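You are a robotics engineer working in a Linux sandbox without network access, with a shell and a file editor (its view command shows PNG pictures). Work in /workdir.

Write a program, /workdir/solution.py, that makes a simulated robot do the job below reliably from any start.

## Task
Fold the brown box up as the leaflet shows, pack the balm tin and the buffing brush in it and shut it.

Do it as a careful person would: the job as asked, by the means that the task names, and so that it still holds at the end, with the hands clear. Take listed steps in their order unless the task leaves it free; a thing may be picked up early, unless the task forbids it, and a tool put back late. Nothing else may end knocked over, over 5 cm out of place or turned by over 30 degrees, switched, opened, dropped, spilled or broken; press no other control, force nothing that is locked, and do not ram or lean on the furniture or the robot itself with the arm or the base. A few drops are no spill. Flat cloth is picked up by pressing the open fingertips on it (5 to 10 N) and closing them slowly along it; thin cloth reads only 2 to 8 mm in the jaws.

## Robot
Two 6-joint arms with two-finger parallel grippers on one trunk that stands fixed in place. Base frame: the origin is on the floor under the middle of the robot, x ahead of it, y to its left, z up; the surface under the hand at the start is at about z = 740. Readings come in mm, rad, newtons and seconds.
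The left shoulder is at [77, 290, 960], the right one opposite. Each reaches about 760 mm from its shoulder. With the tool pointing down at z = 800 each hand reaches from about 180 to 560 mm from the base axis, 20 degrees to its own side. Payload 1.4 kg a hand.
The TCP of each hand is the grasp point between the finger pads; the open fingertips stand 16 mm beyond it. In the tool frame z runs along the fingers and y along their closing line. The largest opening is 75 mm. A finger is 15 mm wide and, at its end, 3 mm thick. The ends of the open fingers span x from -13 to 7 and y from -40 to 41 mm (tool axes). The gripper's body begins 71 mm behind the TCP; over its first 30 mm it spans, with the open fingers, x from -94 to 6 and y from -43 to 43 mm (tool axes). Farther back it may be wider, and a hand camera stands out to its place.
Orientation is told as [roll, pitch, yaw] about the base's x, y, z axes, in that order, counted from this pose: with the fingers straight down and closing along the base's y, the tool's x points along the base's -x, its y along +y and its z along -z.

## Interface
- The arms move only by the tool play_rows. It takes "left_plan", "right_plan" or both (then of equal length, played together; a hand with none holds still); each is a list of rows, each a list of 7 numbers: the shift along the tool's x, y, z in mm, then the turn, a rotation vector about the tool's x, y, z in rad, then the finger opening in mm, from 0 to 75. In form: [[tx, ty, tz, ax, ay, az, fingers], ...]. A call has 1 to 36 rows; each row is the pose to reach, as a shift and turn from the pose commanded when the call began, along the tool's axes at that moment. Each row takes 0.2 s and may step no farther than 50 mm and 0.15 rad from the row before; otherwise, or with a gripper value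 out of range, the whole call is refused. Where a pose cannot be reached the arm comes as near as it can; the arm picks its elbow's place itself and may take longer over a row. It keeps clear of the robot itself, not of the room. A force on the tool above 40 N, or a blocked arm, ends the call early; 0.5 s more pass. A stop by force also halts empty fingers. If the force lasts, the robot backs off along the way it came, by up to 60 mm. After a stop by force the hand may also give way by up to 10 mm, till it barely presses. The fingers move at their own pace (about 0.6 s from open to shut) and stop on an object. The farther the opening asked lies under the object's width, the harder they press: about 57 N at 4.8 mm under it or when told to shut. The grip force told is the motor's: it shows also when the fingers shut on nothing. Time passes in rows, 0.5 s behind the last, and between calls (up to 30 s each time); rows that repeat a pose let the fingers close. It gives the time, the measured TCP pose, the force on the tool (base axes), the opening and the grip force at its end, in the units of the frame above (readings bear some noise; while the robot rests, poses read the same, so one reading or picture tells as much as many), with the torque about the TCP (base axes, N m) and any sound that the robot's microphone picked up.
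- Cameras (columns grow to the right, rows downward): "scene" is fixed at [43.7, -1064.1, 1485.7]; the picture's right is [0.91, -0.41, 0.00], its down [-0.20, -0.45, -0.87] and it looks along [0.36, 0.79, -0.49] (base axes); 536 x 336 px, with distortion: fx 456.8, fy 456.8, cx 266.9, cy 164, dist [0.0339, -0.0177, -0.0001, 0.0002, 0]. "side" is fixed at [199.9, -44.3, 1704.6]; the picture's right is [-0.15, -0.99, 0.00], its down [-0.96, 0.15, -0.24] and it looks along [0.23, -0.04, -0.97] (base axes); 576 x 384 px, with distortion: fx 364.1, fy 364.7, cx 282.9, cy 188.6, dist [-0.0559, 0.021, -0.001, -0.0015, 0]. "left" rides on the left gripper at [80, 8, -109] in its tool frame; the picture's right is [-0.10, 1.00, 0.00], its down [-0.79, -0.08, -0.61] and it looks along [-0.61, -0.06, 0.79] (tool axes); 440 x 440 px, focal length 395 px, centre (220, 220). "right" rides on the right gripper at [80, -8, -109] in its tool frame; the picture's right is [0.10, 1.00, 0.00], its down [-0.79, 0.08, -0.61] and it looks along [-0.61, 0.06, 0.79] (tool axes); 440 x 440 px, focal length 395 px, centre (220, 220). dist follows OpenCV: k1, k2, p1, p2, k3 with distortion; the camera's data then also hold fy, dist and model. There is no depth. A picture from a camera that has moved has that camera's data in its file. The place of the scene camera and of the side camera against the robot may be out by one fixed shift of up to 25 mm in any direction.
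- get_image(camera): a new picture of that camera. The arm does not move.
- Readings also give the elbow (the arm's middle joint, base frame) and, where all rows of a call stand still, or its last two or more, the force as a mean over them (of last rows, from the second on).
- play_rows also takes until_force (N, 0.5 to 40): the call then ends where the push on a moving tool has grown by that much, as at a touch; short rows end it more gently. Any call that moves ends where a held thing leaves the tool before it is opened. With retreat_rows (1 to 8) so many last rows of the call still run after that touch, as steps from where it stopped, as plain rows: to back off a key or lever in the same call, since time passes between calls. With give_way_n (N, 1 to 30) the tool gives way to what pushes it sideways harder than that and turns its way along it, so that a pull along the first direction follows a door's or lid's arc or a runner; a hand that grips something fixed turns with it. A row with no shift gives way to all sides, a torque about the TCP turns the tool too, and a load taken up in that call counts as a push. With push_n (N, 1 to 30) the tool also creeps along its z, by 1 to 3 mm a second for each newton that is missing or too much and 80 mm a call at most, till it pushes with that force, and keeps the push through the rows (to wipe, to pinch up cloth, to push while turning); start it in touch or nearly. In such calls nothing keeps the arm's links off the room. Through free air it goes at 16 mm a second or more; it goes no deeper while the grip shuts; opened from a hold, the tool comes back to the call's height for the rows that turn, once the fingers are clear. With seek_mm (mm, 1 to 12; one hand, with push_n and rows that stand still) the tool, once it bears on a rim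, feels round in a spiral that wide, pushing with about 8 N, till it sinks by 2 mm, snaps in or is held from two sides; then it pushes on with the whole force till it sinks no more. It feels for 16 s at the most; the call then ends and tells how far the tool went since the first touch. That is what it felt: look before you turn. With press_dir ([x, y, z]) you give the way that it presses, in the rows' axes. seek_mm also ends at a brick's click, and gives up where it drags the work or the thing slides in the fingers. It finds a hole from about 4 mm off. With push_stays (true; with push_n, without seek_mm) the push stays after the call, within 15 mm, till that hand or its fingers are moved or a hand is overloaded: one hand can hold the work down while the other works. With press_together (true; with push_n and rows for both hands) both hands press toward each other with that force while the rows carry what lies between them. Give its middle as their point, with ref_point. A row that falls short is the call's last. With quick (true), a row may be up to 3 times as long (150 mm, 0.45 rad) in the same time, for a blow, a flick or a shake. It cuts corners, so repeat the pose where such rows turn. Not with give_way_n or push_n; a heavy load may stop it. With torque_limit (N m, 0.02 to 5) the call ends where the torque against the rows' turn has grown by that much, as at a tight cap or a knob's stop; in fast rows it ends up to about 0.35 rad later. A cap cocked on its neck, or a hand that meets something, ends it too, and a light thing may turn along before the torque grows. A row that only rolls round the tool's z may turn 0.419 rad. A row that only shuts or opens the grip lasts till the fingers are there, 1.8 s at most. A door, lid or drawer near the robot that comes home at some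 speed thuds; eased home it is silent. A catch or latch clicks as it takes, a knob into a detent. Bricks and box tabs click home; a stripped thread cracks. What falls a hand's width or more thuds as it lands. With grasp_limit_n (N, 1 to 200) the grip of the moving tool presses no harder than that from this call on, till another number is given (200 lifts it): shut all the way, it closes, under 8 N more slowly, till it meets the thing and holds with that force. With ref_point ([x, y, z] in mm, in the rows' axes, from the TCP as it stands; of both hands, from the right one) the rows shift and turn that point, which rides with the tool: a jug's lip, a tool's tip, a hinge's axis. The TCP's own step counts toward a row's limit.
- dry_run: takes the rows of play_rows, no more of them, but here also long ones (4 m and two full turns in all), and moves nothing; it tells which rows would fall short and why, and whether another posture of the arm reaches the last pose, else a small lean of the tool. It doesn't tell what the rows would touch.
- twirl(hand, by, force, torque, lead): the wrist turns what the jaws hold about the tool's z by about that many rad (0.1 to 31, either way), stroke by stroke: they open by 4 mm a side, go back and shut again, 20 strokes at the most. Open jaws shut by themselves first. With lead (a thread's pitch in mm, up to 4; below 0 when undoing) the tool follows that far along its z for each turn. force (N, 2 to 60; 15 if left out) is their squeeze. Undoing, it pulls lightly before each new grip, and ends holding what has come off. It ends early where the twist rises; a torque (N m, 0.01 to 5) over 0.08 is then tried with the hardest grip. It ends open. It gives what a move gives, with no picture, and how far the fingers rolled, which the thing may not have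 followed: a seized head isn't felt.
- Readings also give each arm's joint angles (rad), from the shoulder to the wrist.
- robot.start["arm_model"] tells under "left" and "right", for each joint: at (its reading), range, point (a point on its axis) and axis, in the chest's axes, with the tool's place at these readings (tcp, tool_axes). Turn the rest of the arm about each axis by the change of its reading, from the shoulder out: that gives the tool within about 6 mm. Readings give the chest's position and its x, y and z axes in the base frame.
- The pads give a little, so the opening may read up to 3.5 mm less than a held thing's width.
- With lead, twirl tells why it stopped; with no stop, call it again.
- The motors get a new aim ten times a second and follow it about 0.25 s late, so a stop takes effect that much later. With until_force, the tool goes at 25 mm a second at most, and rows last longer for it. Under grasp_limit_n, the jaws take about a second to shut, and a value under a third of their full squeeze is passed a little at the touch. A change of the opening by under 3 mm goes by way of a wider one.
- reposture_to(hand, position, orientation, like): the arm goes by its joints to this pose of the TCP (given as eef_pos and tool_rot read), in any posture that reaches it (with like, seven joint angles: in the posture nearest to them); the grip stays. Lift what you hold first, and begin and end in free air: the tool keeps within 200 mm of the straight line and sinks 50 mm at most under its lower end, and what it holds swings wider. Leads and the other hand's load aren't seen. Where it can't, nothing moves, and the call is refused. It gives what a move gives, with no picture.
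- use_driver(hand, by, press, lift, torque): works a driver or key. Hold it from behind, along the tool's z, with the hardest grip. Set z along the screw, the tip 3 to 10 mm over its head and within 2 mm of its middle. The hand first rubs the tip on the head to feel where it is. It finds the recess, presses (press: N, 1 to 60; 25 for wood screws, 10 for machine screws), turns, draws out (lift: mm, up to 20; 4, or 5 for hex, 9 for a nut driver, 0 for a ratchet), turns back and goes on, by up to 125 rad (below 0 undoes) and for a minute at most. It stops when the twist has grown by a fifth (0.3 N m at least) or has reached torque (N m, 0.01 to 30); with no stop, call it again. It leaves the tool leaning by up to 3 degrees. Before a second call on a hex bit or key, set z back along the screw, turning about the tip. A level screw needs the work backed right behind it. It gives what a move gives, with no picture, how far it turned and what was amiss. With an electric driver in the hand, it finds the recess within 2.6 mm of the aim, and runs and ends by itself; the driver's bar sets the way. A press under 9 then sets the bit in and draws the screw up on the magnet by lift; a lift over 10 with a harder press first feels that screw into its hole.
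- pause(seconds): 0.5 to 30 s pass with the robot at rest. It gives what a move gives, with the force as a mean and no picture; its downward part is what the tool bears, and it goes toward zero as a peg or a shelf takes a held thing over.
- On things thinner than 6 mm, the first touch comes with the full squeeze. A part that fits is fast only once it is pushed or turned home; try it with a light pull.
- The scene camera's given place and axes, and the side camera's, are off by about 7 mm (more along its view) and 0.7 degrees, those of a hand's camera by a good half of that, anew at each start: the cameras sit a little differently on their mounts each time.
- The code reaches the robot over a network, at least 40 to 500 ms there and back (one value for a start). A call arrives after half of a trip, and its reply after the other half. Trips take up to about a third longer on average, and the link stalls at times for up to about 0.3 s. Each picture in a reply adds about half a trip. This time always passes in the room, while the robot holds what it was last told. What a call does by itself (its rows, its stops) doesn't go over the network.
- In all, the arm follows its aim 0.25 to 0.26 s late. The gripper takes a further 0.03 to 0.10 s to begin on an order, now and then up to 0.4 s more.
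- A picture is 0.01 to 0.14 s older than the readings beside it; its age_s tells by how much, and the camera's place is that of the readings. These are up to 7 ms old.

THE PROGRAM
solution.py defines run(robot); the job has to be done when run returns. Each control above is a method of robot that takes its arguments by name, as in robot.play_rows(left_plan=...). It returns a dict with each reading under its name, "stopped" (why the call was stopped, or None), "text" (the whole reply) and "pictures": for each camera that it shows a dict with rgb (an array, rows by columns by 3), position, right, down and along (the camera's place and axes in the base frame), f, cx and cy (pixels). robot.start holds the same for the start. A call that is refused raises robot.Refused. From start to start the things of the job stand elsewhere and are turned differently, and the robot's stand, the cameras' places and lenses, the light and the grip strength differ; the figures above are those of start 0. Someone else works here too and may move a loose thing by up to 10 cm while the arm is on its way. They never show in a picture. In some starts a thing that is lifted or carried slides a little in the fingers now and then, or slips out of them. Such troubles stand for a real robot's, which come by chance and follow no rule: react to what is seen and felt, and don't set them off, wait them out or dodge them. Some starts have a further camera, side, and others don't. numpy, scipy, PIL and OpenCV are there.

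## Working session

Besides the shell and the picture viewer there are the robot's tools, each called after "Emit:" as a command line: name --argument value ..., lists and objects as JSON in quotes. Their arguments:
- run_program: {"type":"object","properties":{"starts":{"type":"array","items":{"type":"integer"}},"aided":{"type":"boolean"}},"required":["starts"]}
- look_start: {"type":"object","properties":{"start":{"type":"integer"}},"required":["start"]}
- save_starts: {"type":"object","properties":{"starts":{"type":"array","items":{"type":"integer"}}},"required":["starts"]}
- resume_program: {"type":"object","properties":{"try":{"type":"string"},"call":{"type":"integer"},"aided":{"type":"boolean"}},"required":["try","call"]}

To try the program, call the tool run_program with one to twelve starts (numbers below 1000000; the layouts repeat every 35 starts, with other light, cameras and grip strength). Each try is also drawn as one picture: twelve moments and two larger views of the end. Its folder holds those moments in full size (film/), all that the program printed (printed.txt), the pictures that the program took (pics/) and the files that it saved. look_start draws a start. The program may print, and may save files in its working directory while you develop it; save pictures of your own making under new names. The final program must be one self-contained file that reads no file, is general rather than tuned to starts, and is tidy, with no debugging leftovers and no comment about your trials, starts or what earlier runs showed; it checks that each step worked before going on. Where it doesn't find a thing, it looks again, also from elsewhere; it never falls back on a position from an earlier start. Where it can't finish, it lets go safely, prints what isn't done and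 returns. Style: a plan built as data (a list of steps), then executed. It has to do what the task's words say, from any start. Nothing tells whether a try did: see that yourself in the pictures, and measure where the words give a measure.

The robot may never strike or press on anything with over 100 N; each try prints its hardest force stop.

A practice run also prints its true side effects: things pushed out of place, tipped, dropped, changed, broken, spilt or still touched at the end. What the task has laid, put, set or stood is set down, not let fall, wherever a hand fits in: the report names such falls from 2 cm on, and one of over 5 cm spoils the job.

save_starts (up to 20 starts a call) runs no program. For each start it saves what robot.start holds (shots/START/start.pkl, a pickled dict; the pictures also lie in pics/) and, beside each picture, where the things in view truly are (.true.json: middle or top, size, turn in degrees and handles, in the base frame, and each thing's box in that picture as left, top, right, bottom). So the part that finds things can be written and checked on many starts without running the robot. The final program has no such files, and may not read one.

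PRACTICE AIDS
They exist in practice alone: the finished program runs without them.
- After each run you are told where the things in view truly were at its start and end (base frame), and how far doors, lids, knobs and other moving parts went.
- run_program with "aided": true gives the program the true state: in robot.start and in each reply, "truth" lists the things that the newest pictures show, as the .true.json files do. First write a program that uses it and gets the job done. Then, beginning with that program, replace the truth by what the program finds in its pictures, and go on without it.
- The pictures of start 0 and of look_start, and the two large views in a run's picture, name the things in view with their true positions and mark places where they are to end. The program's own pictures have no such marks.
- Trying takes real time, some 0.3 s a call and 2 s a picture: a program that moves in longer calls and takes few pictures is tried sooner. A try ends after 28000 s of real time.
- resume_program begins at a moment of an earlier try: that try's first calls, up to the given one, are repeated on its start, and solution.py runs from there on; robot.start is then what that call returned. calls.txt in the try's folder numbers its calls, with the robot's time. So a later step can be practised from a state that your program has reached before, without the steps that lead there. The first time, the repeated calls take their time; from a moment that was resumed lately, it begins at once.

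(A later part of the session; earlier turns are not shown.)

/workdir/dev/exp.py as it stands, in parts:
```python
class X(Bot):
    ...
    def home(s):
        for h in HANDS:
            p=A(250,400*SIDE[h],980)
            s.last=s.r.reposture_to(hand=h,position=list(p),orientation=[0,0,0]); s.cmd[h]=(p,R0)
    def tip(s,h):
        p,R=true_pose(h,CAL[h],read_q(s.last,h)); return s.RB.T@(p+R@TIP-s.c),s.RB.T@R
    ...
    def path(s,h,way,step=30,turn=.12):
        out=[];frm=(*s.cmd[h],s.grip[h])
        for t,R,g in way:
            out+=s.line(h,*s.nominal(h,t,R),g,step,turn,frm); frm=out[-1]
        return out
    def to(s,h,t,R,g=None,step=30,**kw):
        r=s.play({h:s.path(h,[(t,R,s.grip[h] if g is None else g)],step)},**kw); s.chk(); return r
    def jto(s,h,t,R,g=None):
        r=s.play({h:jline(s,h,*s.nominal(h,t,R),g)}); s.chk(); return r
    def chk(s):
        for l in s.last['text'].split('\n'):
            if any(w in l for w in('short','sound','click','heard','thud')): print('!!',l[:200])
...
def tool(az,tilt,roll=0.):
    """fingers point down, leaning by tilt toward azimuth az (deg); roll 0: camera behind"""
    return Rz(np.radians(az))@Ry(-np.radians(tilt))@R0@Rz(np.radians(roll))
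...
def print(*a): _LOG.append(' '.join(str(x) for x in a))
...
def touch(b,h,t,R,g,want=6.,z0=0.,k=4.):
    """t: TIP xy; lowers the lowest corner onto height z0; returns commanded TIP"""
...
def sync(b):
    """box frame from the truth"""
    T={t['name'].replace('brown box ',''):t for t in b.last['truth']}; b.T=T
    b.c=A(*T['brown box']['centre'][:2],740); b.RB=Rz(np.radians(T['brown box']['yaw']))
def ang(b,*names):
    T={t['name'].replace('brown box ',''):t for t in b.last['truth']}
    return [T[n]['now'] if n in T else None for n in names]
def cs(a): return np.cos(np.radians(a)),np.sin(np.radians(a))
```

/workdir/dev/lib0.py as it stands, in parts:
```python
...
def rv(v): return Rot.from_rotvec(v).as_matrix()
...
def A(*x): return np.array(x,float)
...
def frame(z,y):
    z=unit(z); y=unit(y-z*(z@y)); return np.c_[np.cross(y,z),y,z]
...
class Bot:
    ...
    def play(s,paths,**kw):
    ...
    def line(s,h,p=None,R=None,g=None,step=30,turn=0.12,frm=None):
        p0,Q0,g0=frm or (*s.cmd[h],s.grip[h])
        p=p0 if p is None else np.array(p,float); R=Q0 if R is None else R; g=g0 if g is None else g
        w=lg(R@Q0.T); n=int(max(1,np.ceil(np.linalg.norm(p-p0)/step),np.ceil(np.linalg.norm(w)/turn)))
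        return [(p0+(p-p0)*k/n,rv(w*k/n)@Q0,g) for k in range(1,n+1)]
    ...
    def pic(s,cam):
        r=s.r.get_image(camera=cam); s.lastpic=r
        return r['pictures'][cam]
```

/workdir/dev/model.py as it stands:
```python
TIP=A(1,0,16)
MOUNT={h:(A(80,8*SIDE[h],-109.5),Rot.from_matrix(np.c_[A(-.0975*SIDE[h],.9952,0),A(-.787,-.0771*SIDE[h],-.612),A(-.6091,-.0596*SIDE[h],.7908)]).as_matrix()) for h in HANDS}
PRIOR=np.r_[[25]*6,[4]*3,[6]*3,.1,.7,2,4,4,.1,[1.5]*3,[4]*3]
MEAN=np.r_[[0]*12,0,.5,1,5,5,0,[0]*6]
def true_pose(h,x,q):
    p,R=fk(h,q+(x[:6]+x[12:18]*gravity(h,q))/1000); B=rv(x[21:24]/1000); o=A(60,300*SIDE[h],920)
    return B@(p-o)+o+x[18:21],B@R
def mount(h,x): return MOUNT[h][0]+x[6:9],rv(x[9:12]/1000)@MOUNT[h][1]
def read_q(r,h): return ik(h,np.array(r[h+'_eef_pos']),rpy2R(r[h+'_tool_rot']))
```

```bash
cd /workdir; ls; ls dev tools runs; wc -l dev/*.py; cat tools/mk.sh; cat dev/lib0.py dev/kin.py
```

```text
dev
pics
runs
shots
solution.py
start0
tools
v
dev:
all.py
cal0.py
cam.py
e1.py
e10.py
e11.py
e2.py
e3.py
e4.py
e5.py
e6.py
e7.py
e8.py
e9.py
exp.py
fit0.py
kin.py
lib0.py
model.py
tip.py

runs:
003_start0
004_start0
005_start0
006_start0
007_start0
008_start0
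009_start0
010_start0
011_start0
012_start0
013_start0

tools:
log.sh
mk.sh
mont.py
    4 dev/all.py
    2 dev/cal0.py
   22 dev/cam.py
   14 dev/e1.py
   22 dev/e10.py
   27 dev/e11.py
   27 dev/e2.py
   21 dev/e3.py
   14 dev/e4.py
   25 dev/e5.py
   14 dev/e6.py
   16 dev/e7.py
   28 dev/e8.py
   21 dev/e9.py
   72 dev/exp.py
   47 dev/fit0.py
   51 dev/kin.py
   47 dev/lib0.py
    9 dev/model.py
   12 dev/tip.py
  495 total
#!/bin/bash
cd /workdir; cat dev/lib0.py dev/kin.py dev/cam.py dev/model.py dev/cal0.py dev/exp.py dev/$1.py > solution.py; python3 -c "import ast;ast.parse(open('solution.py').read())"
import time, pickle, copy
import numpy as np, cv2
from scipy.spatial.transform import Rotation as Rot
R0=np.diag([-1.,1.,-1.])
def rpy2R(r): return Rot.from_euler('xyz',r).as_matrix()@R0
def R2rpy(R): return Rot.from_matrix(R@R0).as_euler('xyz')
def rv(v): return Rot.from_rotvec(v).as_matrix()
def lg(R): return Rot.from_matrix(R).as_rotvec()
def A(*x): return np.array(x,float)
def unit(v): v=np.asarray(v,float); return v/np.linalg.norm(v)
def frame(z,y):
    z=unit(z); y=unit(y-z*(z@y)); return np.c_[np.cross(y,z),y,z]
HANDS=('left','right')
class Bot:
    def __init__(s,robot):
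        s.r=robot; s.last=robot.start; s.cmd={}; s.grip={}; s.log=[]
        for h in HANDS:
            s.cmd[h]=s.pose(h); s.grip[h]=min(75,s.last[h+'_finger_gap'])
    def pose(s,h): return np.array(s.last[h+'_eef_pos'],float),rpy2R(s.last[h+'_tool_rot'])
    def play(s,paths,**kw):
        plans={}
        n=max(len(p) for p in paths.values())
        for i in range(0,n,36):
            for h,path in paths.items():
                path=list(path)+[path[-1]]*(n-len(path))
                p0,R=s.cmd[h]
                plans[h+'_plan']=[[*map(float,R.T@(p-p0)),*map(float,lg(R.T@Q)),float(g)] for p,Q,g in path[i:i+36]]
            s.last=s.r.play_rows(**plans,**kw)
            s.log.append({k:v for k,v in s.last.items() if k!='pictures'})
            for h,path in paths.items():
                p,Q,g=path[min(i+35,len(path)-1)]
                s.cmd[h]=(p,Q); s.grip[h]=g
            if s.last['stopped']:
                print('STOPPED',s.last['stopped'])
                for h in paths: s.cmd[h]=s.pose(h)
                break
        return s.last
    def line(s,h,p=None,R=None,g=None,step=30,turn=0.12,frm=None):
        p0,Q0,g0=frm or (*s.cmd[h],s.grip[h])
        p=p0 if p is None else np.array(p,float); R=Q0 if R is None else R; g=g0 if g is None else g
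        w=lg(R@Q0.T); n=int(max(1,np.ceil(np.linalg.norm(p-p0)/step),np.ceil(np.linalg.norm(w)/turn)))
        return [(p0+(p-p0)*k/n,rv(w*k/n)@Q0,g) for k in range(1,n+1)]
    def go(s,h,p=None,R=None,g=None,step=30,turn=0.12,**kw):
        return s.play({h:s.line(h,p,R,g,step,turn)},**kw)
    def pic(s,cam):
        r=s.r.get_image(camera=cam); s.lastpic=r
        return r['pictures'][cam]
SIDE={'left':1.,'right':-1.}
QLO=A(-2.583,-1.535,0.035,-1.535,0.035,-2.059); QHI=A(3.019,2.059,3.054,1.535,3.106,2.059)
CHEST=A(0,0,960.)
def Rx(a): c,s=np.cos(a),np.sin(a); return np.array([[1,0,0],[0,c,-s],[0,s,c]])
def Ry(a): c,s=np.cos(a),np.sin(a); return np.array([[c,0,s],[0,1,0],[-s,0,c]])
def Rz(a): c,s=np.cos(a),np.sin(a); return np.array([[c,-s,0],[s,c,0],[0,0,1]])
TOOLAX=np.array([[0,0,1.],[0,1,0],[-1,0,0]])
def chain(h,q):
    s=SIDE[h]
    p1=CHEST+A(60,300*s,0); R1=Rz(-s*q[0])
    p2=p1+R1@A(20,0,0); R2=R1@Ry(q[1])
    p3=p2+R2@A(0,0,264); R3=R2@Ry(q[2]-np.pi/2)
    p4=p3+R3@A(245,0,60); R4=R3@Ry(q[3])
    p5=p4+R4@A(74,0,0); R5=R4@Rz(s*(q[4]-np.pi/2))
    R6=R5@Rx(-s*q[5])
    p=p5+R6@A(166.3,0,-44)
    pts=np.array([p1,p2,p3,p4,p5,p5]); axes=np.array([A(0,0,-s),R1[:,1],R1[:,1],R1[:,1],s*R4[:,2],-s*R5[:,0]])
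    return p,R6@TOOLAX,pts,axes
def fk(h,q): return chain(h,q)[:2]
def ik(h,p,R):
    s=SIDE[h]; R6=R@TOOLAX.T
    w=p-R6@A(166.3,0,-44)-CHEST-A(60,300*s,0)
    a=np.arctan2(w[1],w[0]); M=Rz(-a)@R6
    phi=np.arcsin(np.clip(M[1,0],-1,1)); th=np.arctan2(-M[2,0],M[0,0])
    N=(Ry(th)@Rz(phi)).T@M; roll=np.arctan2(N[2,1],N[1,1])
    u=np.hypot(w[0],w[1])-20-74*np.cos(th); v=w[2]+74*np.sin(th)
    L2=np.hypot(245,60); d=np.hypot(u,v)
    c=(d*d-264**2-L2**2)/(2*264*L2)
    if abs(c)>1: return None
    e=np.arccos(c); q2=np.arctan2(u,v)-np.arctan2(L2*np.sin(e),264+L2*c)
    q3=e+np.arctan2(60,245)
    return A(-s*a,q2,q3,th-q2-q3+np.pi/2,np.pi/2+s*phi,-s*roll)
def margin(h,p,R):
    q=ik(h,p,R)
    if q is None: return -1.
    return float(min((q-QLO).min(),(QHI-q).min(),q[2]-0.45))
def joints(r,h): return np.delete(np.array(r[h+'_joint angles'],float),2)
def jline(b,h,p,R,g=None,step=40,turn=0.13):
    q0=ik(h,*b.cmd[h]); q1=ik(h,np.array(p,float),R); g=b.grip[h] if g is None else g
    for n in range(1,200):
        P=[fk(h,q0+(q1-q0)*k/n) for k in range(n+1)]
        if all(np.linalg.norm(a[0]-c[0])<=step and np.linalg.norm(lg(a[1]@c[1].T))<=turn for a,c in zip(P,P[1:])): break
    return [(a,Q,g) for a,Q in P[1:]]
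CAMP={h:A(80,8*SIDE[h],-109) for h in HANDS}
def gravity(h,q):
    p,R,pts,ax=chain(h,q)
    masses=[(1.5,(pts[1]+pts[2])/2,1),(1.0,(pts[2]+pts[3])/2,2),(0.45,(pts[3]+pts[4])/2,3),(0.4,pts[4],4),(0.8,p+R@A(-35,0,-95),5)]
    t=np.zeros(6)
    for m,c,k in masses:
        for j in range(k+1): t[j]+=ax[j]@np.cross(c-pts[j],A(0,0,-9.81*m))/1000
    return t
```

```bash
cd /workdir; cat dev/exp.py dev/model.py dev/cal0.py dev/cam.py dev/e11.py
```

```text
class X(Bot):
    """experiment helper: tip poses in the box frame"""
    def __init__(s,robot):
        super().__init__(robot); s.c=A(*BOX0[0]); s.RB=Rz(BOX0[1]); s.T={}
    def home(s):
        for h in HANDS:
            p=A(250,400*SIDE[h],980)
            s.last=s.r.reposture_to(hand=h,position=list(p),orientation=[0,0,0]); s.cmd[h]=(p,R0)
    def tip(s,h):
        p,R=true_pose(h,CAL[h],read_q(s.last,h)); return s.RB.T@(p+R@TIP-s.c),s.RB.T@R
    def nominal(s,h,t,R):
        R=s.RB@R; p=s.c+s.RB@np.array(t,float)-R@TIP; pn,Rn=p,R
        for _ in range(3):
            q=ik(h,pn,Rn)
            if q is None: raise ValueError(f'unreachable {h} {t}')
            a,Q=true_pose(h,CAL[h],q); pn=pn+p-a; Rn=R@Q.T@Rn
        if margin(h,pn,Rn)<0: print('MARGIN',h,t,ik(h,pn,Rn))
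        return pn,Rn
    def path(s,h,way,step=30,turn=.12):
        out=[];frm=(*s.cmd[h],s.grip[h])
        for t,R,g in way:
            out+=s.line(h,*s.nominal(h,t,R),g,step,turn,frm); frm=out[-1]
        return out
    def to(s,h,t,R,g=None,step=30,**kw):
        r=s.play({h:s.path(h,[(t,R,s.grip[h] if g is None else g)],step)},**kw); s.chk(); return r
    def jto(s,h,t,R,g=None):
        r=s.play({h:jline(s,h,*s.nominal(h,t,R),g)}); s.chk(); return r
    def chk(s):
        for l in s.last['text'].split('\n'):
            if any(w in l for w in('short','sound','click','heard','thud')): print('!!',l[:200])
    def rep(s,label,h=None,*names):
        T={t['name'].replace('brown box ',''):t for t in s.last.get('truth',[])}; s.T=T
        o=f'{label} t={s.last["time"]}'
        if h: o+=f' tip {s.tip(h)[0].round(1)} F {(s.RB.T@np.array(s.last[h+"_contact_force"])).round(1)} g {s.last[h+"_finger_gap"]}'
        if 'brown box' in T:
            b=T['brown box']; o+=f' box {(s.RB.T@(A(*b["centre"])-s.c)).round(0)} {b["yaw"]} {b["tilt"]}'
        print(o,{n:T[n]['now'] for n in names if n in T})
def tool(az,tilt,roll=0.):
    """fingers point down, leaning by tilt toward azimuth az (deg); roll 0: camera behind"""
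    return Rz(np.radians(az))@Ry(-np.radians(tilt))@R0@Rz(np.radians(roll))
np.set_printoptions(precision=2,suppress=True,linewidth=200)
import builtins
_LOG=[]
def print(*a): _LOG.append(' '.join(str(x) for x in a))
def run(robot):
    import traceback
    b=X(robot); b.store=[]
    try: main(b,robot)
    except Exception: print(traceback.format_exc()); builtins.print(traceback.format_exc()[-500:])
    open('log.txt','w').write('\n'.join(_LOG)); pickle.dump(b.store,open('store.pkl','wb'))
def low(R,g):
    """lowest fingertip corner, relative to TIP"""
    return min((R@(A(x,s*y,16)-TIP))[2] for x in(-4,6.5) for s in(-1,1) for y in(g/2,g/2+3))
def fz(b,h): return b.last[h+'_contact_force'][2]
def touch(b,h,t,R,g,want=6.,z0=0.,k=4.):
    """t: TIP xy; lowers the lowest corner onto height z0; returns commanded TIP"""
    t=A(t[0],t[1],z0-low(R,g)); c=t+A(0,0,4)
    b.to(h,c,R,g,step=8); b.last=b.r.pause(seconds=.5)
    c=c+(t+A(0,0,2)-b.tip(h)[0]); b.to(h,c,R,g)
    for i in range(8):
        F=fz(b,h)
        if F>want-1.5: break
        e=t-b.tip(h)[0]; c=c+A(e[0]*.5*(i<2),e[1]*.5*(i<2),-min(1.2,(want-F)/k)); b.to(h,c,R,g)
    return c
def sync(b):
    """box frame from the truth"""
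    T={t['name'].replace('brown box ',''):t for t in b.last['truth']}; b.T=T
    b.c=A(*T['brown box']['centre'][:2],740); b.RB=Rz(np.radians(T['brown box']['yaw']))
def ang(b,*names):
    T={t['name'].replace('brown box ',''):t for t in b.last['truth']}
    return [T[n]['now'] if n in T else None for n in names]
def cs(a): return np.cos(np.radians(a)),np.sin(np.radians(a))
TIP=A(1,0,16)
MOUNT={h:(A(80,8*SIDE[h],-109.5),Rot.from_matrix(np.c_[A(-.0975*SIDE[h],.9952,0),A(-.787,-.0771*SIDE[h],-.612),A(-.6091,-.0596*SIDE[h],.7908)]).as_matrix()) for h in HANDS}
PRIOR=np.r_[[25]*6,[4]*3,[6]*3,.1,.7,2,4,4,.1,[1.5]*3,[4]*3]
MEAN=np.r_[[0]*12,0,.5,1,5,5,0,[0]*6]
def true_pose(h,x,q):
    p,R=fk(h,q+(x[:6]+x[12:18]*gravity(h,q))/1000); B=rv(x[21:24]/1000); o=A(60,300*SIDE[h],920)
    return B@(p-o)+o+x[18:21],B@R
def mount(h,x): return MOUNT[h][0]+x[6:9],rv(x[9:12]/1000)@MOUNT[h][1]
def read_q(r,h): return ik(h,np.array(r[h+'_eef_pos']),rpy2R(r[h+'_tool_rot']))
CAL={'left':np.array([5.6, -2.1, -8.01, 7.21, 17.03, -17.25, 3.31, 0.98, 0.41, 1.74, -0.27, -2.44, -0.0, 0.12, 0.8, 5.67, 7.7, -0.0, 0.49, 0.47, 0.11, 9.57, -1.5, -0.14]),'right':np.array([-6.42, 4.86, 1.9, -0.69, -24.37, 22.03, 5.31, 0.37, -6.71, -6.3, -1.21, -1.83, -0.0, 0.21, -0.17, 9.96, 19.25, -0.0, -0.35, -2.32, 1.02, -4.67, -8.48, -0.16])}
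BOX0=([439.99, -100.94, 740.0],-2.5833723906422996)
class Cam:
    def __init__(s,pic):
        s.rgb=pic['rgb']; s.p=np.array(pic['position'],float)
        s.R=Rot.from_matrix(np.c_[pic['right'],pic['down'],pic['along']]).as_matrix()
        s.f=A(pic['f'],pic.get('fy',pic['f'])); s.c=A(pic['cx'],pic['cy']); s.dist=np.array(pic.get('dist',np.zeros(5)),float)
    def moved(s,p,R):
        c=copy.copy(s); c.p,c.R=p,R; return c
    def distort(s,n):
        k1,k2,p1,p2,k3=s.dist; x,y=n[...,0],n[...,1]; r=np.minimum(x*x+y*y,2.); k=1+r*(k1+r*(k2+r*k3))
        return np.stack([x*k+2*p1*x*y+p2*(r+2*x*x),y*k+p1*(r+2*y*y)+2*p2*x*y],-1)
    def project(s,P):
        X=(np.asarray(P,float)-s.p)@s.R
        return s.distort(X[...,:2]/np.maximum(X[...,2:],1.))*s.f+s.c
    def rays(s,uv):
        d=(np.asarray(uv,float)-s.c)/s.f; n=d.copy()
        for _ in range(6): n=n+d-s.distort(n)
        return np.concatenate([n,np.ones_like(n[...,:1])],-1)@s.R.T
    def on_plane(s,uv,z):
        r=s.rays(uv); return s.p+r*((z-s.p[2])/r[...,2:])
    def sample(s,P,img=None):
        uv=s.project(P).astype(np.float32)
        return cv2.remap(s.rgb if img is None else img,uv[...,0],uv[...,1],cv2.INTER_LINEAR)
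def main(b,robot):
    b.home(); b.pic('side'); h='right'; b.last=robot.pause(seconds=.5); sync(b)
    rep=lambda l:print(l,b.last['time'],'tip',b.tip(h)[0].round(0),'F',(b.RB.T@b.last[h+'_contact_force']).round(0),'G',b.last['right_grip_force'],b.last['right_finger_gap'],ang(b,'right side','right front ear'))
    g=72; R=tool(180,2.2,90); s=np.sign(R[0,1]); f=R@A(0,s*g/2,0)
    b.jto(h,A(140,0,35)-f,R,g)
    c=touch(b,h,(A(136,0,0)-f)[:2],R,g,18,0.7); rep('touch')
    b.play({h:b.line(h,g=0)*2},grasp_limit_n=12); rep('close')
    g=b.last[h+'_finger_gap']; inner=c-R@A(0,s*g/2,0); a=g-43
    for th in(10,20,30,40,50):
        e=A(a+43.5*cs(th+12)[0],43.5*cs(th+12)[1]-9); gg=np.linalg.norm(e); phi=np.degrees(np.arctan2(e[1],e[0]))
        R=tool(180,2.2-phi,90)
        b.to(h,inner+R@A(0,s*gg/2,0),R,0); rep(f'th {th}')
    b.to(h,b.tip(h)[0]+A(10,0,40),R,75,step=10,grasp_limit_n=200); rep('up')
    R=tool(180,25,90); b.jto(h,A(160,0,40),R,0); sync(b)
    RL=tool(75,30); b.jto('left',A(-60,-30,60),RL,0); touch(b,'left',(-60,-30),RL,0,18,2.7,2)
    b.to(h,A(150,0,7),R,step=8); b.to(h,A(126,0,7),R,step=4); rep('under')
    def P(th,r=30,o=5): c,s=cs(th); return A(91.5+r*c+o*s,0,1.5+r*s-o*c)
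    now=25
    for top in(70,90,110,130,150,170):
        way=[(P(t,32),tool(180,25 if t<90 else 25-(t-90)*.3,90),0) for t in range(now,top+1,5)]
        b.play({h:b.path(h,way)}); b.chk(); rep(f'top {top}')
        now=int((top-45)*.7)//5*5
        way=[(P(t,32),tool(180,25 if t<90 else 25-(t-90)*.3,90),0) for t in range(top,max(now,20)-1,-10)]
        b.play({h:b.path(h,way)}); b.chk(); rep('back')
        b.last=robot.pause(seconds=5); rep('wait')
    b.pic('side'); b.pic('left')
    b.last=robot.pause(seconds=30); rep('wait')
```

View /workdir/start0/pics/000_side.png

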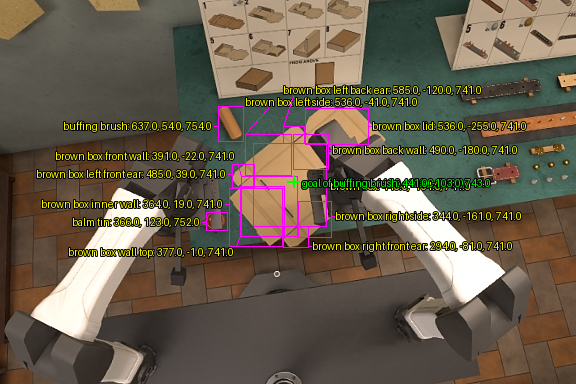

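View /workdir/start0/pics/000_scene.png

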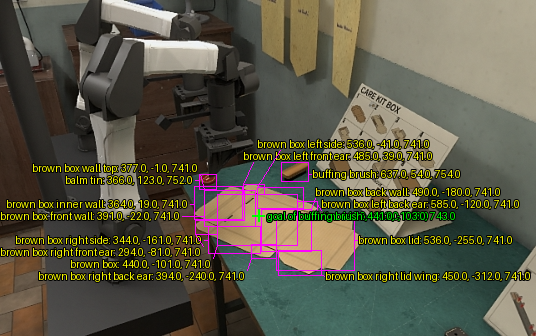

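```bash
cd /workdir; ls v runs/013_start0 runs/013_start0/pics runs/013_start0/film; cat runs/013_start0/log.txt; cat runs/012_start0/log.txt; cat start0/pics/000_side.true.json 2>/dev/null | head -c 6000; ls shots/0 shots/0/pics
```

```text
runs/013_start0:
calls.txt
film
film.png
log.txt
pics
printed.txt
solution.py
store.pkl

runs/013_start0/film:
00_0s.png
01_22s.png
02_38s.png
03_59s.png
04_79s.png
05_96s.png
06_118s.png
07_138s.png
08_164s.png
09_198s.png
10_235s.png
11_280s.png

runs/013_start0/pics:
125_side.json
125_side.png
191_side.json
191_side.png
192_left.json
192_left.png

v:
a.png
touch 141.5 tip [100.   0.   1.] F [ 2.  1. 15.] G 0.1 72.0 [12.4, 0.0]
close 147.4 tip [100.  -1.   1.] F [ 5.  1. 15.] G 10.2 68.9 [12.7, 0.0]
th 10 148.9 tip [100.  -2.   5.] F [-0.  3. 13.] G 7.4 61.2 [22.8, 0.0]
th 20 150.9 tip [101.  -2.   7.] F [5. 0. 7.] G 3.9 45.2 [25.3, 0.0]
th 30 151.8 tip [94. -2. 10.] F [3. 1. 6.] G 8.0 36.8 [25.8, 0.0]
th 40 153.2 tip [92. -2. 14.] F [5. 1. 5.] G 7.4 34.1 [32.8, 0.0]
MARGIN right [88.26  1.11  9.98] [0.41 1.23 0.9  1.55 1.63 1.47]
th 50 154.2 tip [90. -2. 16.] F [6. 0. 6.] G 7.6 34.1 [38.8, 0.0]
MARGIN right [100.18  -2.16  55.72] [0.42 1.08 1.   1.59 1.63 1.48]
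!! right hand out of reach, approached as far as the arm can: row 3 (row 3: joint 4 at its end (1 is at the shoulder); short by 10.0 mm and 0.0 rad)
up 155.5 tip [98. -1. 27.] F [-6.  1. -2.] G 0.0 75.1 [12.7, 0.0]
STOPPED stopped in row 4 (right hand): the force on the tool passed its limit at 47 N (the readings are from after the stop); the commanded pose is now the measured one
STOPPED stopped in row 6 (right hand): the force on the tool passed its limit at 43 N (the readings are from after the stop); the commanded pose is now the measured one
under 177.0 tip [171.   4.   1.] F [ 3.  2. 11.] G 0.1 0.0 [12.7, 0.0]
STOPPED stopped in row 3 (right hand): the force on the tool passed its limit at 47 N (the readings are from after the stop); the commanded pose is now the measured one
top 70 178.1 tip [171.   4.   1.] F [ 2.  3. 11.] G 0.2 0.0 [12.7, 0.0]
back 180.6 tip [125.  -2.   9.] F [1. 0. 4.] G 0.1 0.0 [6.6, 0.0]
wait 186.3 tip [123.  -1.   9.] F [0. 0. 3.] G 0.2 0.0 [7.4, 0.0]
top 90 190.2 tip [93. -2. 36.] F [4. 0. 1.] G 0.0 0.0 [11.2, 0.0]
back 192.3 tip [122.  -2.  13.] F [-0.  0.  2.] G 0.1 0.0 [11.2, 0.0]
wait 198.0 tip [122.  -1.  14.] F [ 0. -0.  3.] G 0.0 0.0 [11.2, 0.0]
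top 110 202.1 tip [80. -0. 36.] F [ 4. -0.  2.] G 0.0 0.0 [11.2, 0.0]
back 204.2 tip [118.   1.  20.] F [-3. -0. -4.] G 0.0 0.0 [11.2, 0.0]
wait 209.9 tip [117.   1.  21.] F [-2.  1. -2.] G 0.1 0.0 [11.2, 0.0]
top 130 214.3 tip [71. -1. 32.] F [4. 0. 1.] G 0.1 0.0 [11.2, 0.0]
back 216.7 tip [113.  -0.  24.] F [-1. -0. -0.] G 0.0 0.0 [11.2, 0.0]
wait 222.4 tip [112.   1.  24.] F [-2. -0. -0.] G 0.1 0.0 [11.2, 0.0]
top 150 227.1 tip [60. -1. 25.] F [4. 1. 1.] G 0.0 0.0 [11.2, 0.0]
back 229.6 tip [109.  -1.  27.] F [-3. -0. -2.] G 0.1 0.0 [11.2, 0.0]
wait 235.3 tip [109.  -1.  27.] F [-2. -1. -2.] G 0.0 0.0 [11.2, 0.0]
top 170 240.2 tip [56. -1. 16.] F [ 5. -0.  1.] G 0.1 0.0 [11.2, 0.0]
back 242.7 tip [102.   2.  28.] F [-4.  0. -2.] G 0.0 0.0 [11.2, 0.0]
wait 248.4 tip [97.  2. 30.] F [-2.  0. -2.] G 0.2 0.0 [11.2, 0.0]
wait 279.6 tip [97.  2. 31.] F [-1.  1. -0.] G 0.1 0.0 [11.2, 0.0]start t=4.3 box [0. 0. 1.] -148.0 0 {}
--- 9 15 0 touch out [137.6  -0.2] in [65.9  2.4] G 0.1 Fz 17.2 off 0.0 ang 0.0
close out [136.2  -0. ] in [67.9  2.4] G 9.1 Fz 16.2 off 1.0 ang 0.1
th 2 out [135.8   1.3] in [67.5  2.2] G 8.5 Fz 13.2 off 1.0 ang 2.2
th 4 out [135.9   2.7] in [67.6  2.3] G 8.0 Fz 11.9 off 1.0 ang 4.0
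th 6 out [135.5   4. ] in [67.5  2.3] G 7.8 Fz 11.5 off 1.0 ang 5.8
th 8 out [135.4   5.7] in [67.4  2.6] G 6.9 Fz 11.2 off 1.0 ang 7.7
th 10 out [134.9   7.2] in [67.3  2.5] G 6.1 Fz 11.3 off 1.0 ang 9.9
th 13 out [128.    8.3] in [70.8  2.5] G 0.0 Fz 11.2 off 0.0 ang 0.0
up out [135.   36.1] in [60.4 28.5] G 0.0 Fz -2.8 off -1.0 ang 0.1
--- 18 25 0 touch out [135.4  -0.5] in [63.8  1.7] G 0.1 Fz 20.0 off -1.0 ang 0.1
close out [133.4  -0.4] in [64.2  1.7] G 16.7 Fz 19.8 off -1.0 ang 0.3
th 2 out [133.2   0.5] in [64.2  1.7] G 16.5 Fz 20.0 off -1.0 ang 1.7
th 4 out [133.1   1.7] in [64.2  1.6] G 15.6 Fz 20.1 off -1.0 ang 3.4
th 6 out [132.8   3.6] in [63.9  1.6] G 15.4 Fz 20.8 off -1.0 ang 6.3
th 8 out [132.8   5. ] in [64.1  1.8] G 14.2 Fz 18.2 off -2.0 ang 7.8
th 10 out [132.6   6.6] in [64.   1.7] G 16.9 Fz 19.5 off -2.0 ang 10.2
th 13 out [131.9   9.2] in [63.8  1.9] G 15.2 Fz 17.8 off -2.0 ang 13.6
th 16 out [131.5  10.8] in [63.9  1.9] G 14.0 Fz 17.0 off -2.0 ang 15.9
th 20 out [130.1  14.2] in [67.   2.4] G 12.5 Fz 17.4 off -2.0 ang 20.3
th 25 out [125.5  15.5] in [75.1  2.9] G 0.2 Fz 10.6 off -3.0 ang 5.6
th 30 out [111.4  13.5] in [79.3  4. ] G 0.1 Fz 5.8 off 0.0 ang 5.6
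up out [130.9  46.2] in [59.2 24.8] G 0.0 Fz -2.0 off -3.0 ang 5.6
--- 12 20 25 touch out [132.6   2.9] in [60.8  5.5] G 0.0 Fz 14.7 off -3.0 ang 5.6
close out [119.2   4.1] in [78.9  5.7] G 7.9 Fz 7.2 off -16.0 ang 7.1
th 2 out [117.7   6. ] in [80.8  6.1] G 7.5 Fz 6.7 off -17.0 ang 10.0
th 4 out [117.7   7.3] in [80.8  6.2] G 6.9 Fz 7.5 off -17.0 ang 11.7
th 6 out [116.9   9.2] in [82.7  6.9] G 9.5 Fz 8.2 off -17.0 ang 14.5
th 8 out [114.7  10.8] in [80.9  7.3] G 7.6 Fz 7.8 off -20.0 ang 16.4
th 10 out [114.2  12.2] in [80.6  7.6] G 8.2 Fz 5.7 off -20.0 ang 18.3
th 13 out [113.3  14.6] in [80.1  8.1] G 7.8 Fz 8.5 off -20.0 ang 21.3
th 16 out [112.3  16.8] in [79.4  8.6] G 8.3 Fz 5.9 off -21.0 ang 22.9
th 20 out [111.5  19.2] in [79.   8.7] G 8.7 Fz 7.2 off -21.0 ang 25.3
th 25 out [109.5  22.5] in [78.1  8.9] G 9.1 Fz 7.1 off -21.0 ang 28.4
th 30 out [101.5  17.2] in [86.   8.2] G 0.1 Fz 2.7 off -17.0 ang 7.3
up out [124.5  57.8] in [59.5 21.3] G 0.0 Fz -2.2 off -34.0 ang 7.5
--- 12 20 -20 touch out [104.2   1.1] in [32.7  3.5] G 0.0 Fz 19.3 off -34.0 ang 7.5
close out [102.6   1.1] in [34.6  3.4] G 8.8 Fz 18.7 off -33.0 ang 7.5
th 2 out [102.2   2.6] in [34.1  3.6] G 8.5 Fz 15.6 off -33.0 ang 9.3
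th 4 out [102.   4.] in [34.   3.5] G 7.8 Fz 15.1 off -33.0 ang 11.2
th 6 out [101.7   5.9] in [36.   3.3] G 10.5 Fz 18.3 off -33.0 ang 14.2
th 8 out [101.1   7.4] in [35.6  3.6] G 9.2 Fz 15.0 off -33.0 ang 15.9
th 10 out [100.8   9. ] in [35.5  3.9] G 8.9 Fz 14.0 off -33.0 ang 18.0
th 13 out [99.9 11.1] in [36.   3.8] G 8.2 Fz 13.5 off -33.0 ang 21.2
th 16 out [99.6 13.4] in [36.2  3.9] G 8.5 Fz 15.1 off -33.0 ang 24.3
th 20 out [98.4 16.1] in [38.8  4.3] G 7.0 Fz 10.6 off -33.0 ang 28.3
th 25 out [96.4 18.9] in [41.4  4.5] G 6.9 Fz 11.9 off -33.0 ang 32.6
th 30 out [94.9 21.1] in [46.1  4.8] G 4.3 Fz 8.3 off -33.0 ang 36.3
up out [104.7  50.7] in [33.  28.7] G 0.2 Fz -2.8 off -36.0 ang 12.4shots/0:
pics
start.pkl

shots/0/pics:
000_left.json
000_left.png
000_left.true.json
000_right.json
000_right.png
000_right.true.json
000_scene.json
000_scene.png
000_scene.true.json
000_side.json
000_side.png
000_side.true.json
```

```bash
cd /workdir; cat > dev/e12.py <<'E'
UP=A(0,0,1)
def hand_frame(u,phi,pitch,flip):
    """closing line along u raised by phi; the tool leans by pitch along the hinge"""
    c,s=cs(phi); y=c*u+s*UP; z=s*u-c*UP
    z=rv(y*np.radians(pitch))@z
    return frame(z,y*flip),y
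def geom(th,L,a,d):
    c,s=cs(th); e=A(L*c+1.5*s+a,L*s-1.5*c-1.5); g=np.sqrt(max(e@e-d*d,1))
    return g,np.degrees(np.arctan2(e[1],e[0])-np.arctan2(d,g))
def main(b,robot):
    b.home(); b.pic('side'); h='right'; b.last=robot.pause(seconds=.5); sync(b)
    name='right side'; H=A(91.5,0,1.5); u=A(1,0,0); L=43.5; pitch=0
    def rep(l):
        T={t['name']:t for t in b.last['truth']}['brown box']
        t,R=b.tip(h); g=b.last[h+'_finger_gap']; y=R[:,1]*np.sign(R[:,1]@u)
        print(l,b.last['time'],'in',(t-y*g/2).round(0),'out',(t+y*g/2).round(0),'F',(b.RB.T@b.last[h+'_contact_force']).round(0),'G',b.last[h+'_grip_force'],g,'off',(b.RB.T@(A(*T['centre'])-b.c))[:2].round(0),ang(b,name))
    flip=np.sign(tool(180,0,90)[0,1])
    for G,press,top in((14,24,50),(12,24,90),(12,24,110),(12,24,130),(12,24,150),(12,24,170)):
        sync(b); th0=ang(b,name)[0]; g=73
        xe=L*cs(th0)[0]+1.5*cs(th0)[1]; ze=L*cs(th0)[1]
        phi0=-2.3 if ze<12 else min(22,np.degrees(np.arcsin((ze-12)/g)))
        R,y=hand_frame(u,phi0,pitch,flip)
        a=g*cs(phi0)[0]-xe-2.5 if th0<25 else 55
        I=H-a*u+A(0,0,1.5)
        b.jto(h,I+y*g/2+A(0,0,50),R,g)
        c=touch(b,h,(I+y*g/2)[:2],R,g,press,0.5 if phi0<0 else 3); rep('touch')
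        inner=c-y*g/2
        if th0<25:
            b.play({h:b.line(h,g=0)*2},grasp_limit_n=G); rep('close')
            g=b.last[h+'_finger_gap']; th=ang(b,name)[0]
            e=A(g*cs(phi0)[0],g*cs(phi0)[1]); d=(L*cs(th)[1]-3-e[1])/cs(phi0)[0]; a=e[0]-d*cs(phi0)[1]-L*cs(th)[0]
            print('a,d',a,d)
            while th<min(top,60):
                way=[]
                for k in range(5):
                    th+=2; gg,phi=geom(th,L,a,d); phi=min(phi,24); R,y=hand_frame(u,phi,pitch,flip); way.append((inner+y*gg/2,R,0))
                b.play({h:b.path(h,way)}); b.chk(); rep(f'th {th:.0f} phi {phi:.0f} g {gg:.0f}')
                if ang(b,name)[0]<th-20 or phi>=24: break
        else:
            g=b.last[h+'_finger_gap']
            while ang(b,name)[0]<top-4 and g>8:
                way=[]
                for k in range(2): g-=3.2; way+=[(inner+y*g/2,R,g)]*2
                b.play({h:b.path(h,way)},grasp_limit_n=30); b.chk(); rep(f'g {g:.0f}')
        way=[]; g=b.last[h+'_finger_gap']
        while g<68: g+=6; way+=[(inner+y*g/2,R,g)]
        if way: b.play({h:b.path(h,way)},grasp_limit_n=200); rep('open')
        b.to(h,b.tip(h)[0]+A(0,0,50),R,75,step=10); rep('up')
        b.last=robot.pause(seconds=5); rep('wait')
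    b.last=robot.pause(seconds=30); rep('wait'); b.home(); b.pic('side')
E
tools/mk.sh e12; cat tools/log.sh
```

```text
#!/bin/bash
cd /workdir; cat $(ls -d runs/* | tail -1)/log.txt | sed "s/\. / /g; s/  */ /g; s/\[ /[/g; s/ \]/]/g; s/\.\]/]/g; s/'//g; s/right /R/g; s/left /L/g"; echo
```

Emit:
run_program --starts '[0]' --aided true

```text
start 0: the program ran to its end; ended at 254 s after 125 calls; force stops 0; side effects: none; picture: runs/014_start0/film.png
truly, at the start (base frame, mm): brown box middle [440.0, -101.0, 741.0], turned -148.0 degrees; balm tin middle [366.0, 123.0, 752.0], turned 37.0 degrees; brown box inside top [441.0, -103.0, 743.0], turned -148.0 degrees; buffing brush middle [637.0, 54.0, 754.0], turned 19.0 degrees; brown box right side middle [344.0, -161.0, 741.0], turned to 0.0 degrees (shut 90.0, open 0.0); brown box right front ear middle [294.0, -81.0, 741.0], turned to -0.0 degrees (shut 90.0, open 0.0); brown box inner wall middle [364.0, 19.0, 741.0], turned to 0.0 degrees (shut 90.0, open 0.0); brown box wall top middle [377.0, -1.0, 741.0], turned to -0.0 degrees (shut 90.0, open 0.0); brown box right back ear middle [394.0, -240.0, 741.0], turned to 0.0 degrees (shut 90.0, open 0.0); brown box front wall middle [391.0, -22.0, 741.0], turned to -0.0 degrees (shut 90.0, open 0.0); brown box left front ear middle [485.0, 39.0, 741.0], turned to -0.0 degrees (shut 90.0, open 0.0); brown box back wall middle [490.0, -180.0, 741.0], turned to -0.0 degrees (shut 90.0, open 0.0); brown box right lid wing middle [450.0, -312.0, 741.0], turned to 0.0 degrees (shut 90.0, open 0.0); brown box lid middle [536.0, -255.0, 741.0], turned to 0.0 degrees (shut 90.0, open 0.0); brown box left side middle [536.0, -41.0, 741.0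], turned to 0.0 degrees (shut 90.0, open 0.0); brown box left back ear middle [585.0, -120.0, 741.0], turned to 0.0 degrees (shut 90.0, open 0.0)
truly, at the end (base frame, mm): brown box middle [491.0, -63.0, 741.0], turned -151.0 degrees; balm tin middle [366.0, 123.0, 752.0], turned 37.0 degrees; brown box inside top [492.0, -64.0, 743.0], turned -151.0 degrees; buffing brush middle [637.0, 54.0, 754.0], turned 19.0 degrees; brown box right back ear middle [439.0, -198.0, 749.0], turned to 0.1 degrees (shut 90.0, open 0.0); brown box right lid wing middle [491.0, -274.0, 742.0], turned to 0.3 degrees (shut 90.0, open 0.0); brown box right side middle [393.0, -118.0, 749.0], turned to 20.2 degrees (shut 90.0, open 0.0); brown box right front ear middle [347.0, -35.0, 749.0], turned to -0.0 degrees (shut 90.0, open 0.0); brown box lid middle [580.0, -221.0, 742.0], turned to -0.0 degrees (shut 90.0, open 0.0); brown box inner wall middle [421.0, 61.0, 742.0], turned to -0.0 degrees (shut 90.0, open 0.0)
truly, parts that move: brown box right side turns from 90 (shut) to 0 (open) degrees: 0 at the start, 0 to 44.9 on the way, 20.2 at the end; brown box right front ear turns from 90 (shut) to 0 (open) degrees: -0 at the start, -0 to -0 on the way, -0 at the end; brown box inner wall turns from 90 (shut) to 0 (open) degrees: 0 at the start, 0 to 0 on the way, -0 at the end; brown box wall top turns from 90 (shut) to 0 (open) degrees: -0 at the start, -0 to -0 on the way, -0 at the end; brown box right back ear turns from 90 (shut) to 0 (open) degrees: 0 at the start, 0 to 0.1 on the way, 0.1 at the end; brown box front wall turns from 90 (shut) to 0 (open) degrees: -0 at the start, -0 to 0.4 on the way, 0.2 at the end; brown box left front ear turns from 90 (shut) to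 0 (open) degrees: -0 at the start, -0 to 0.3 on the way, 0.3 at the end; brown box back wall turns from 90 (shut) to 0 (open) degrees: -0 at the start, -0 to 0.2 on the way, 0 at the end
```

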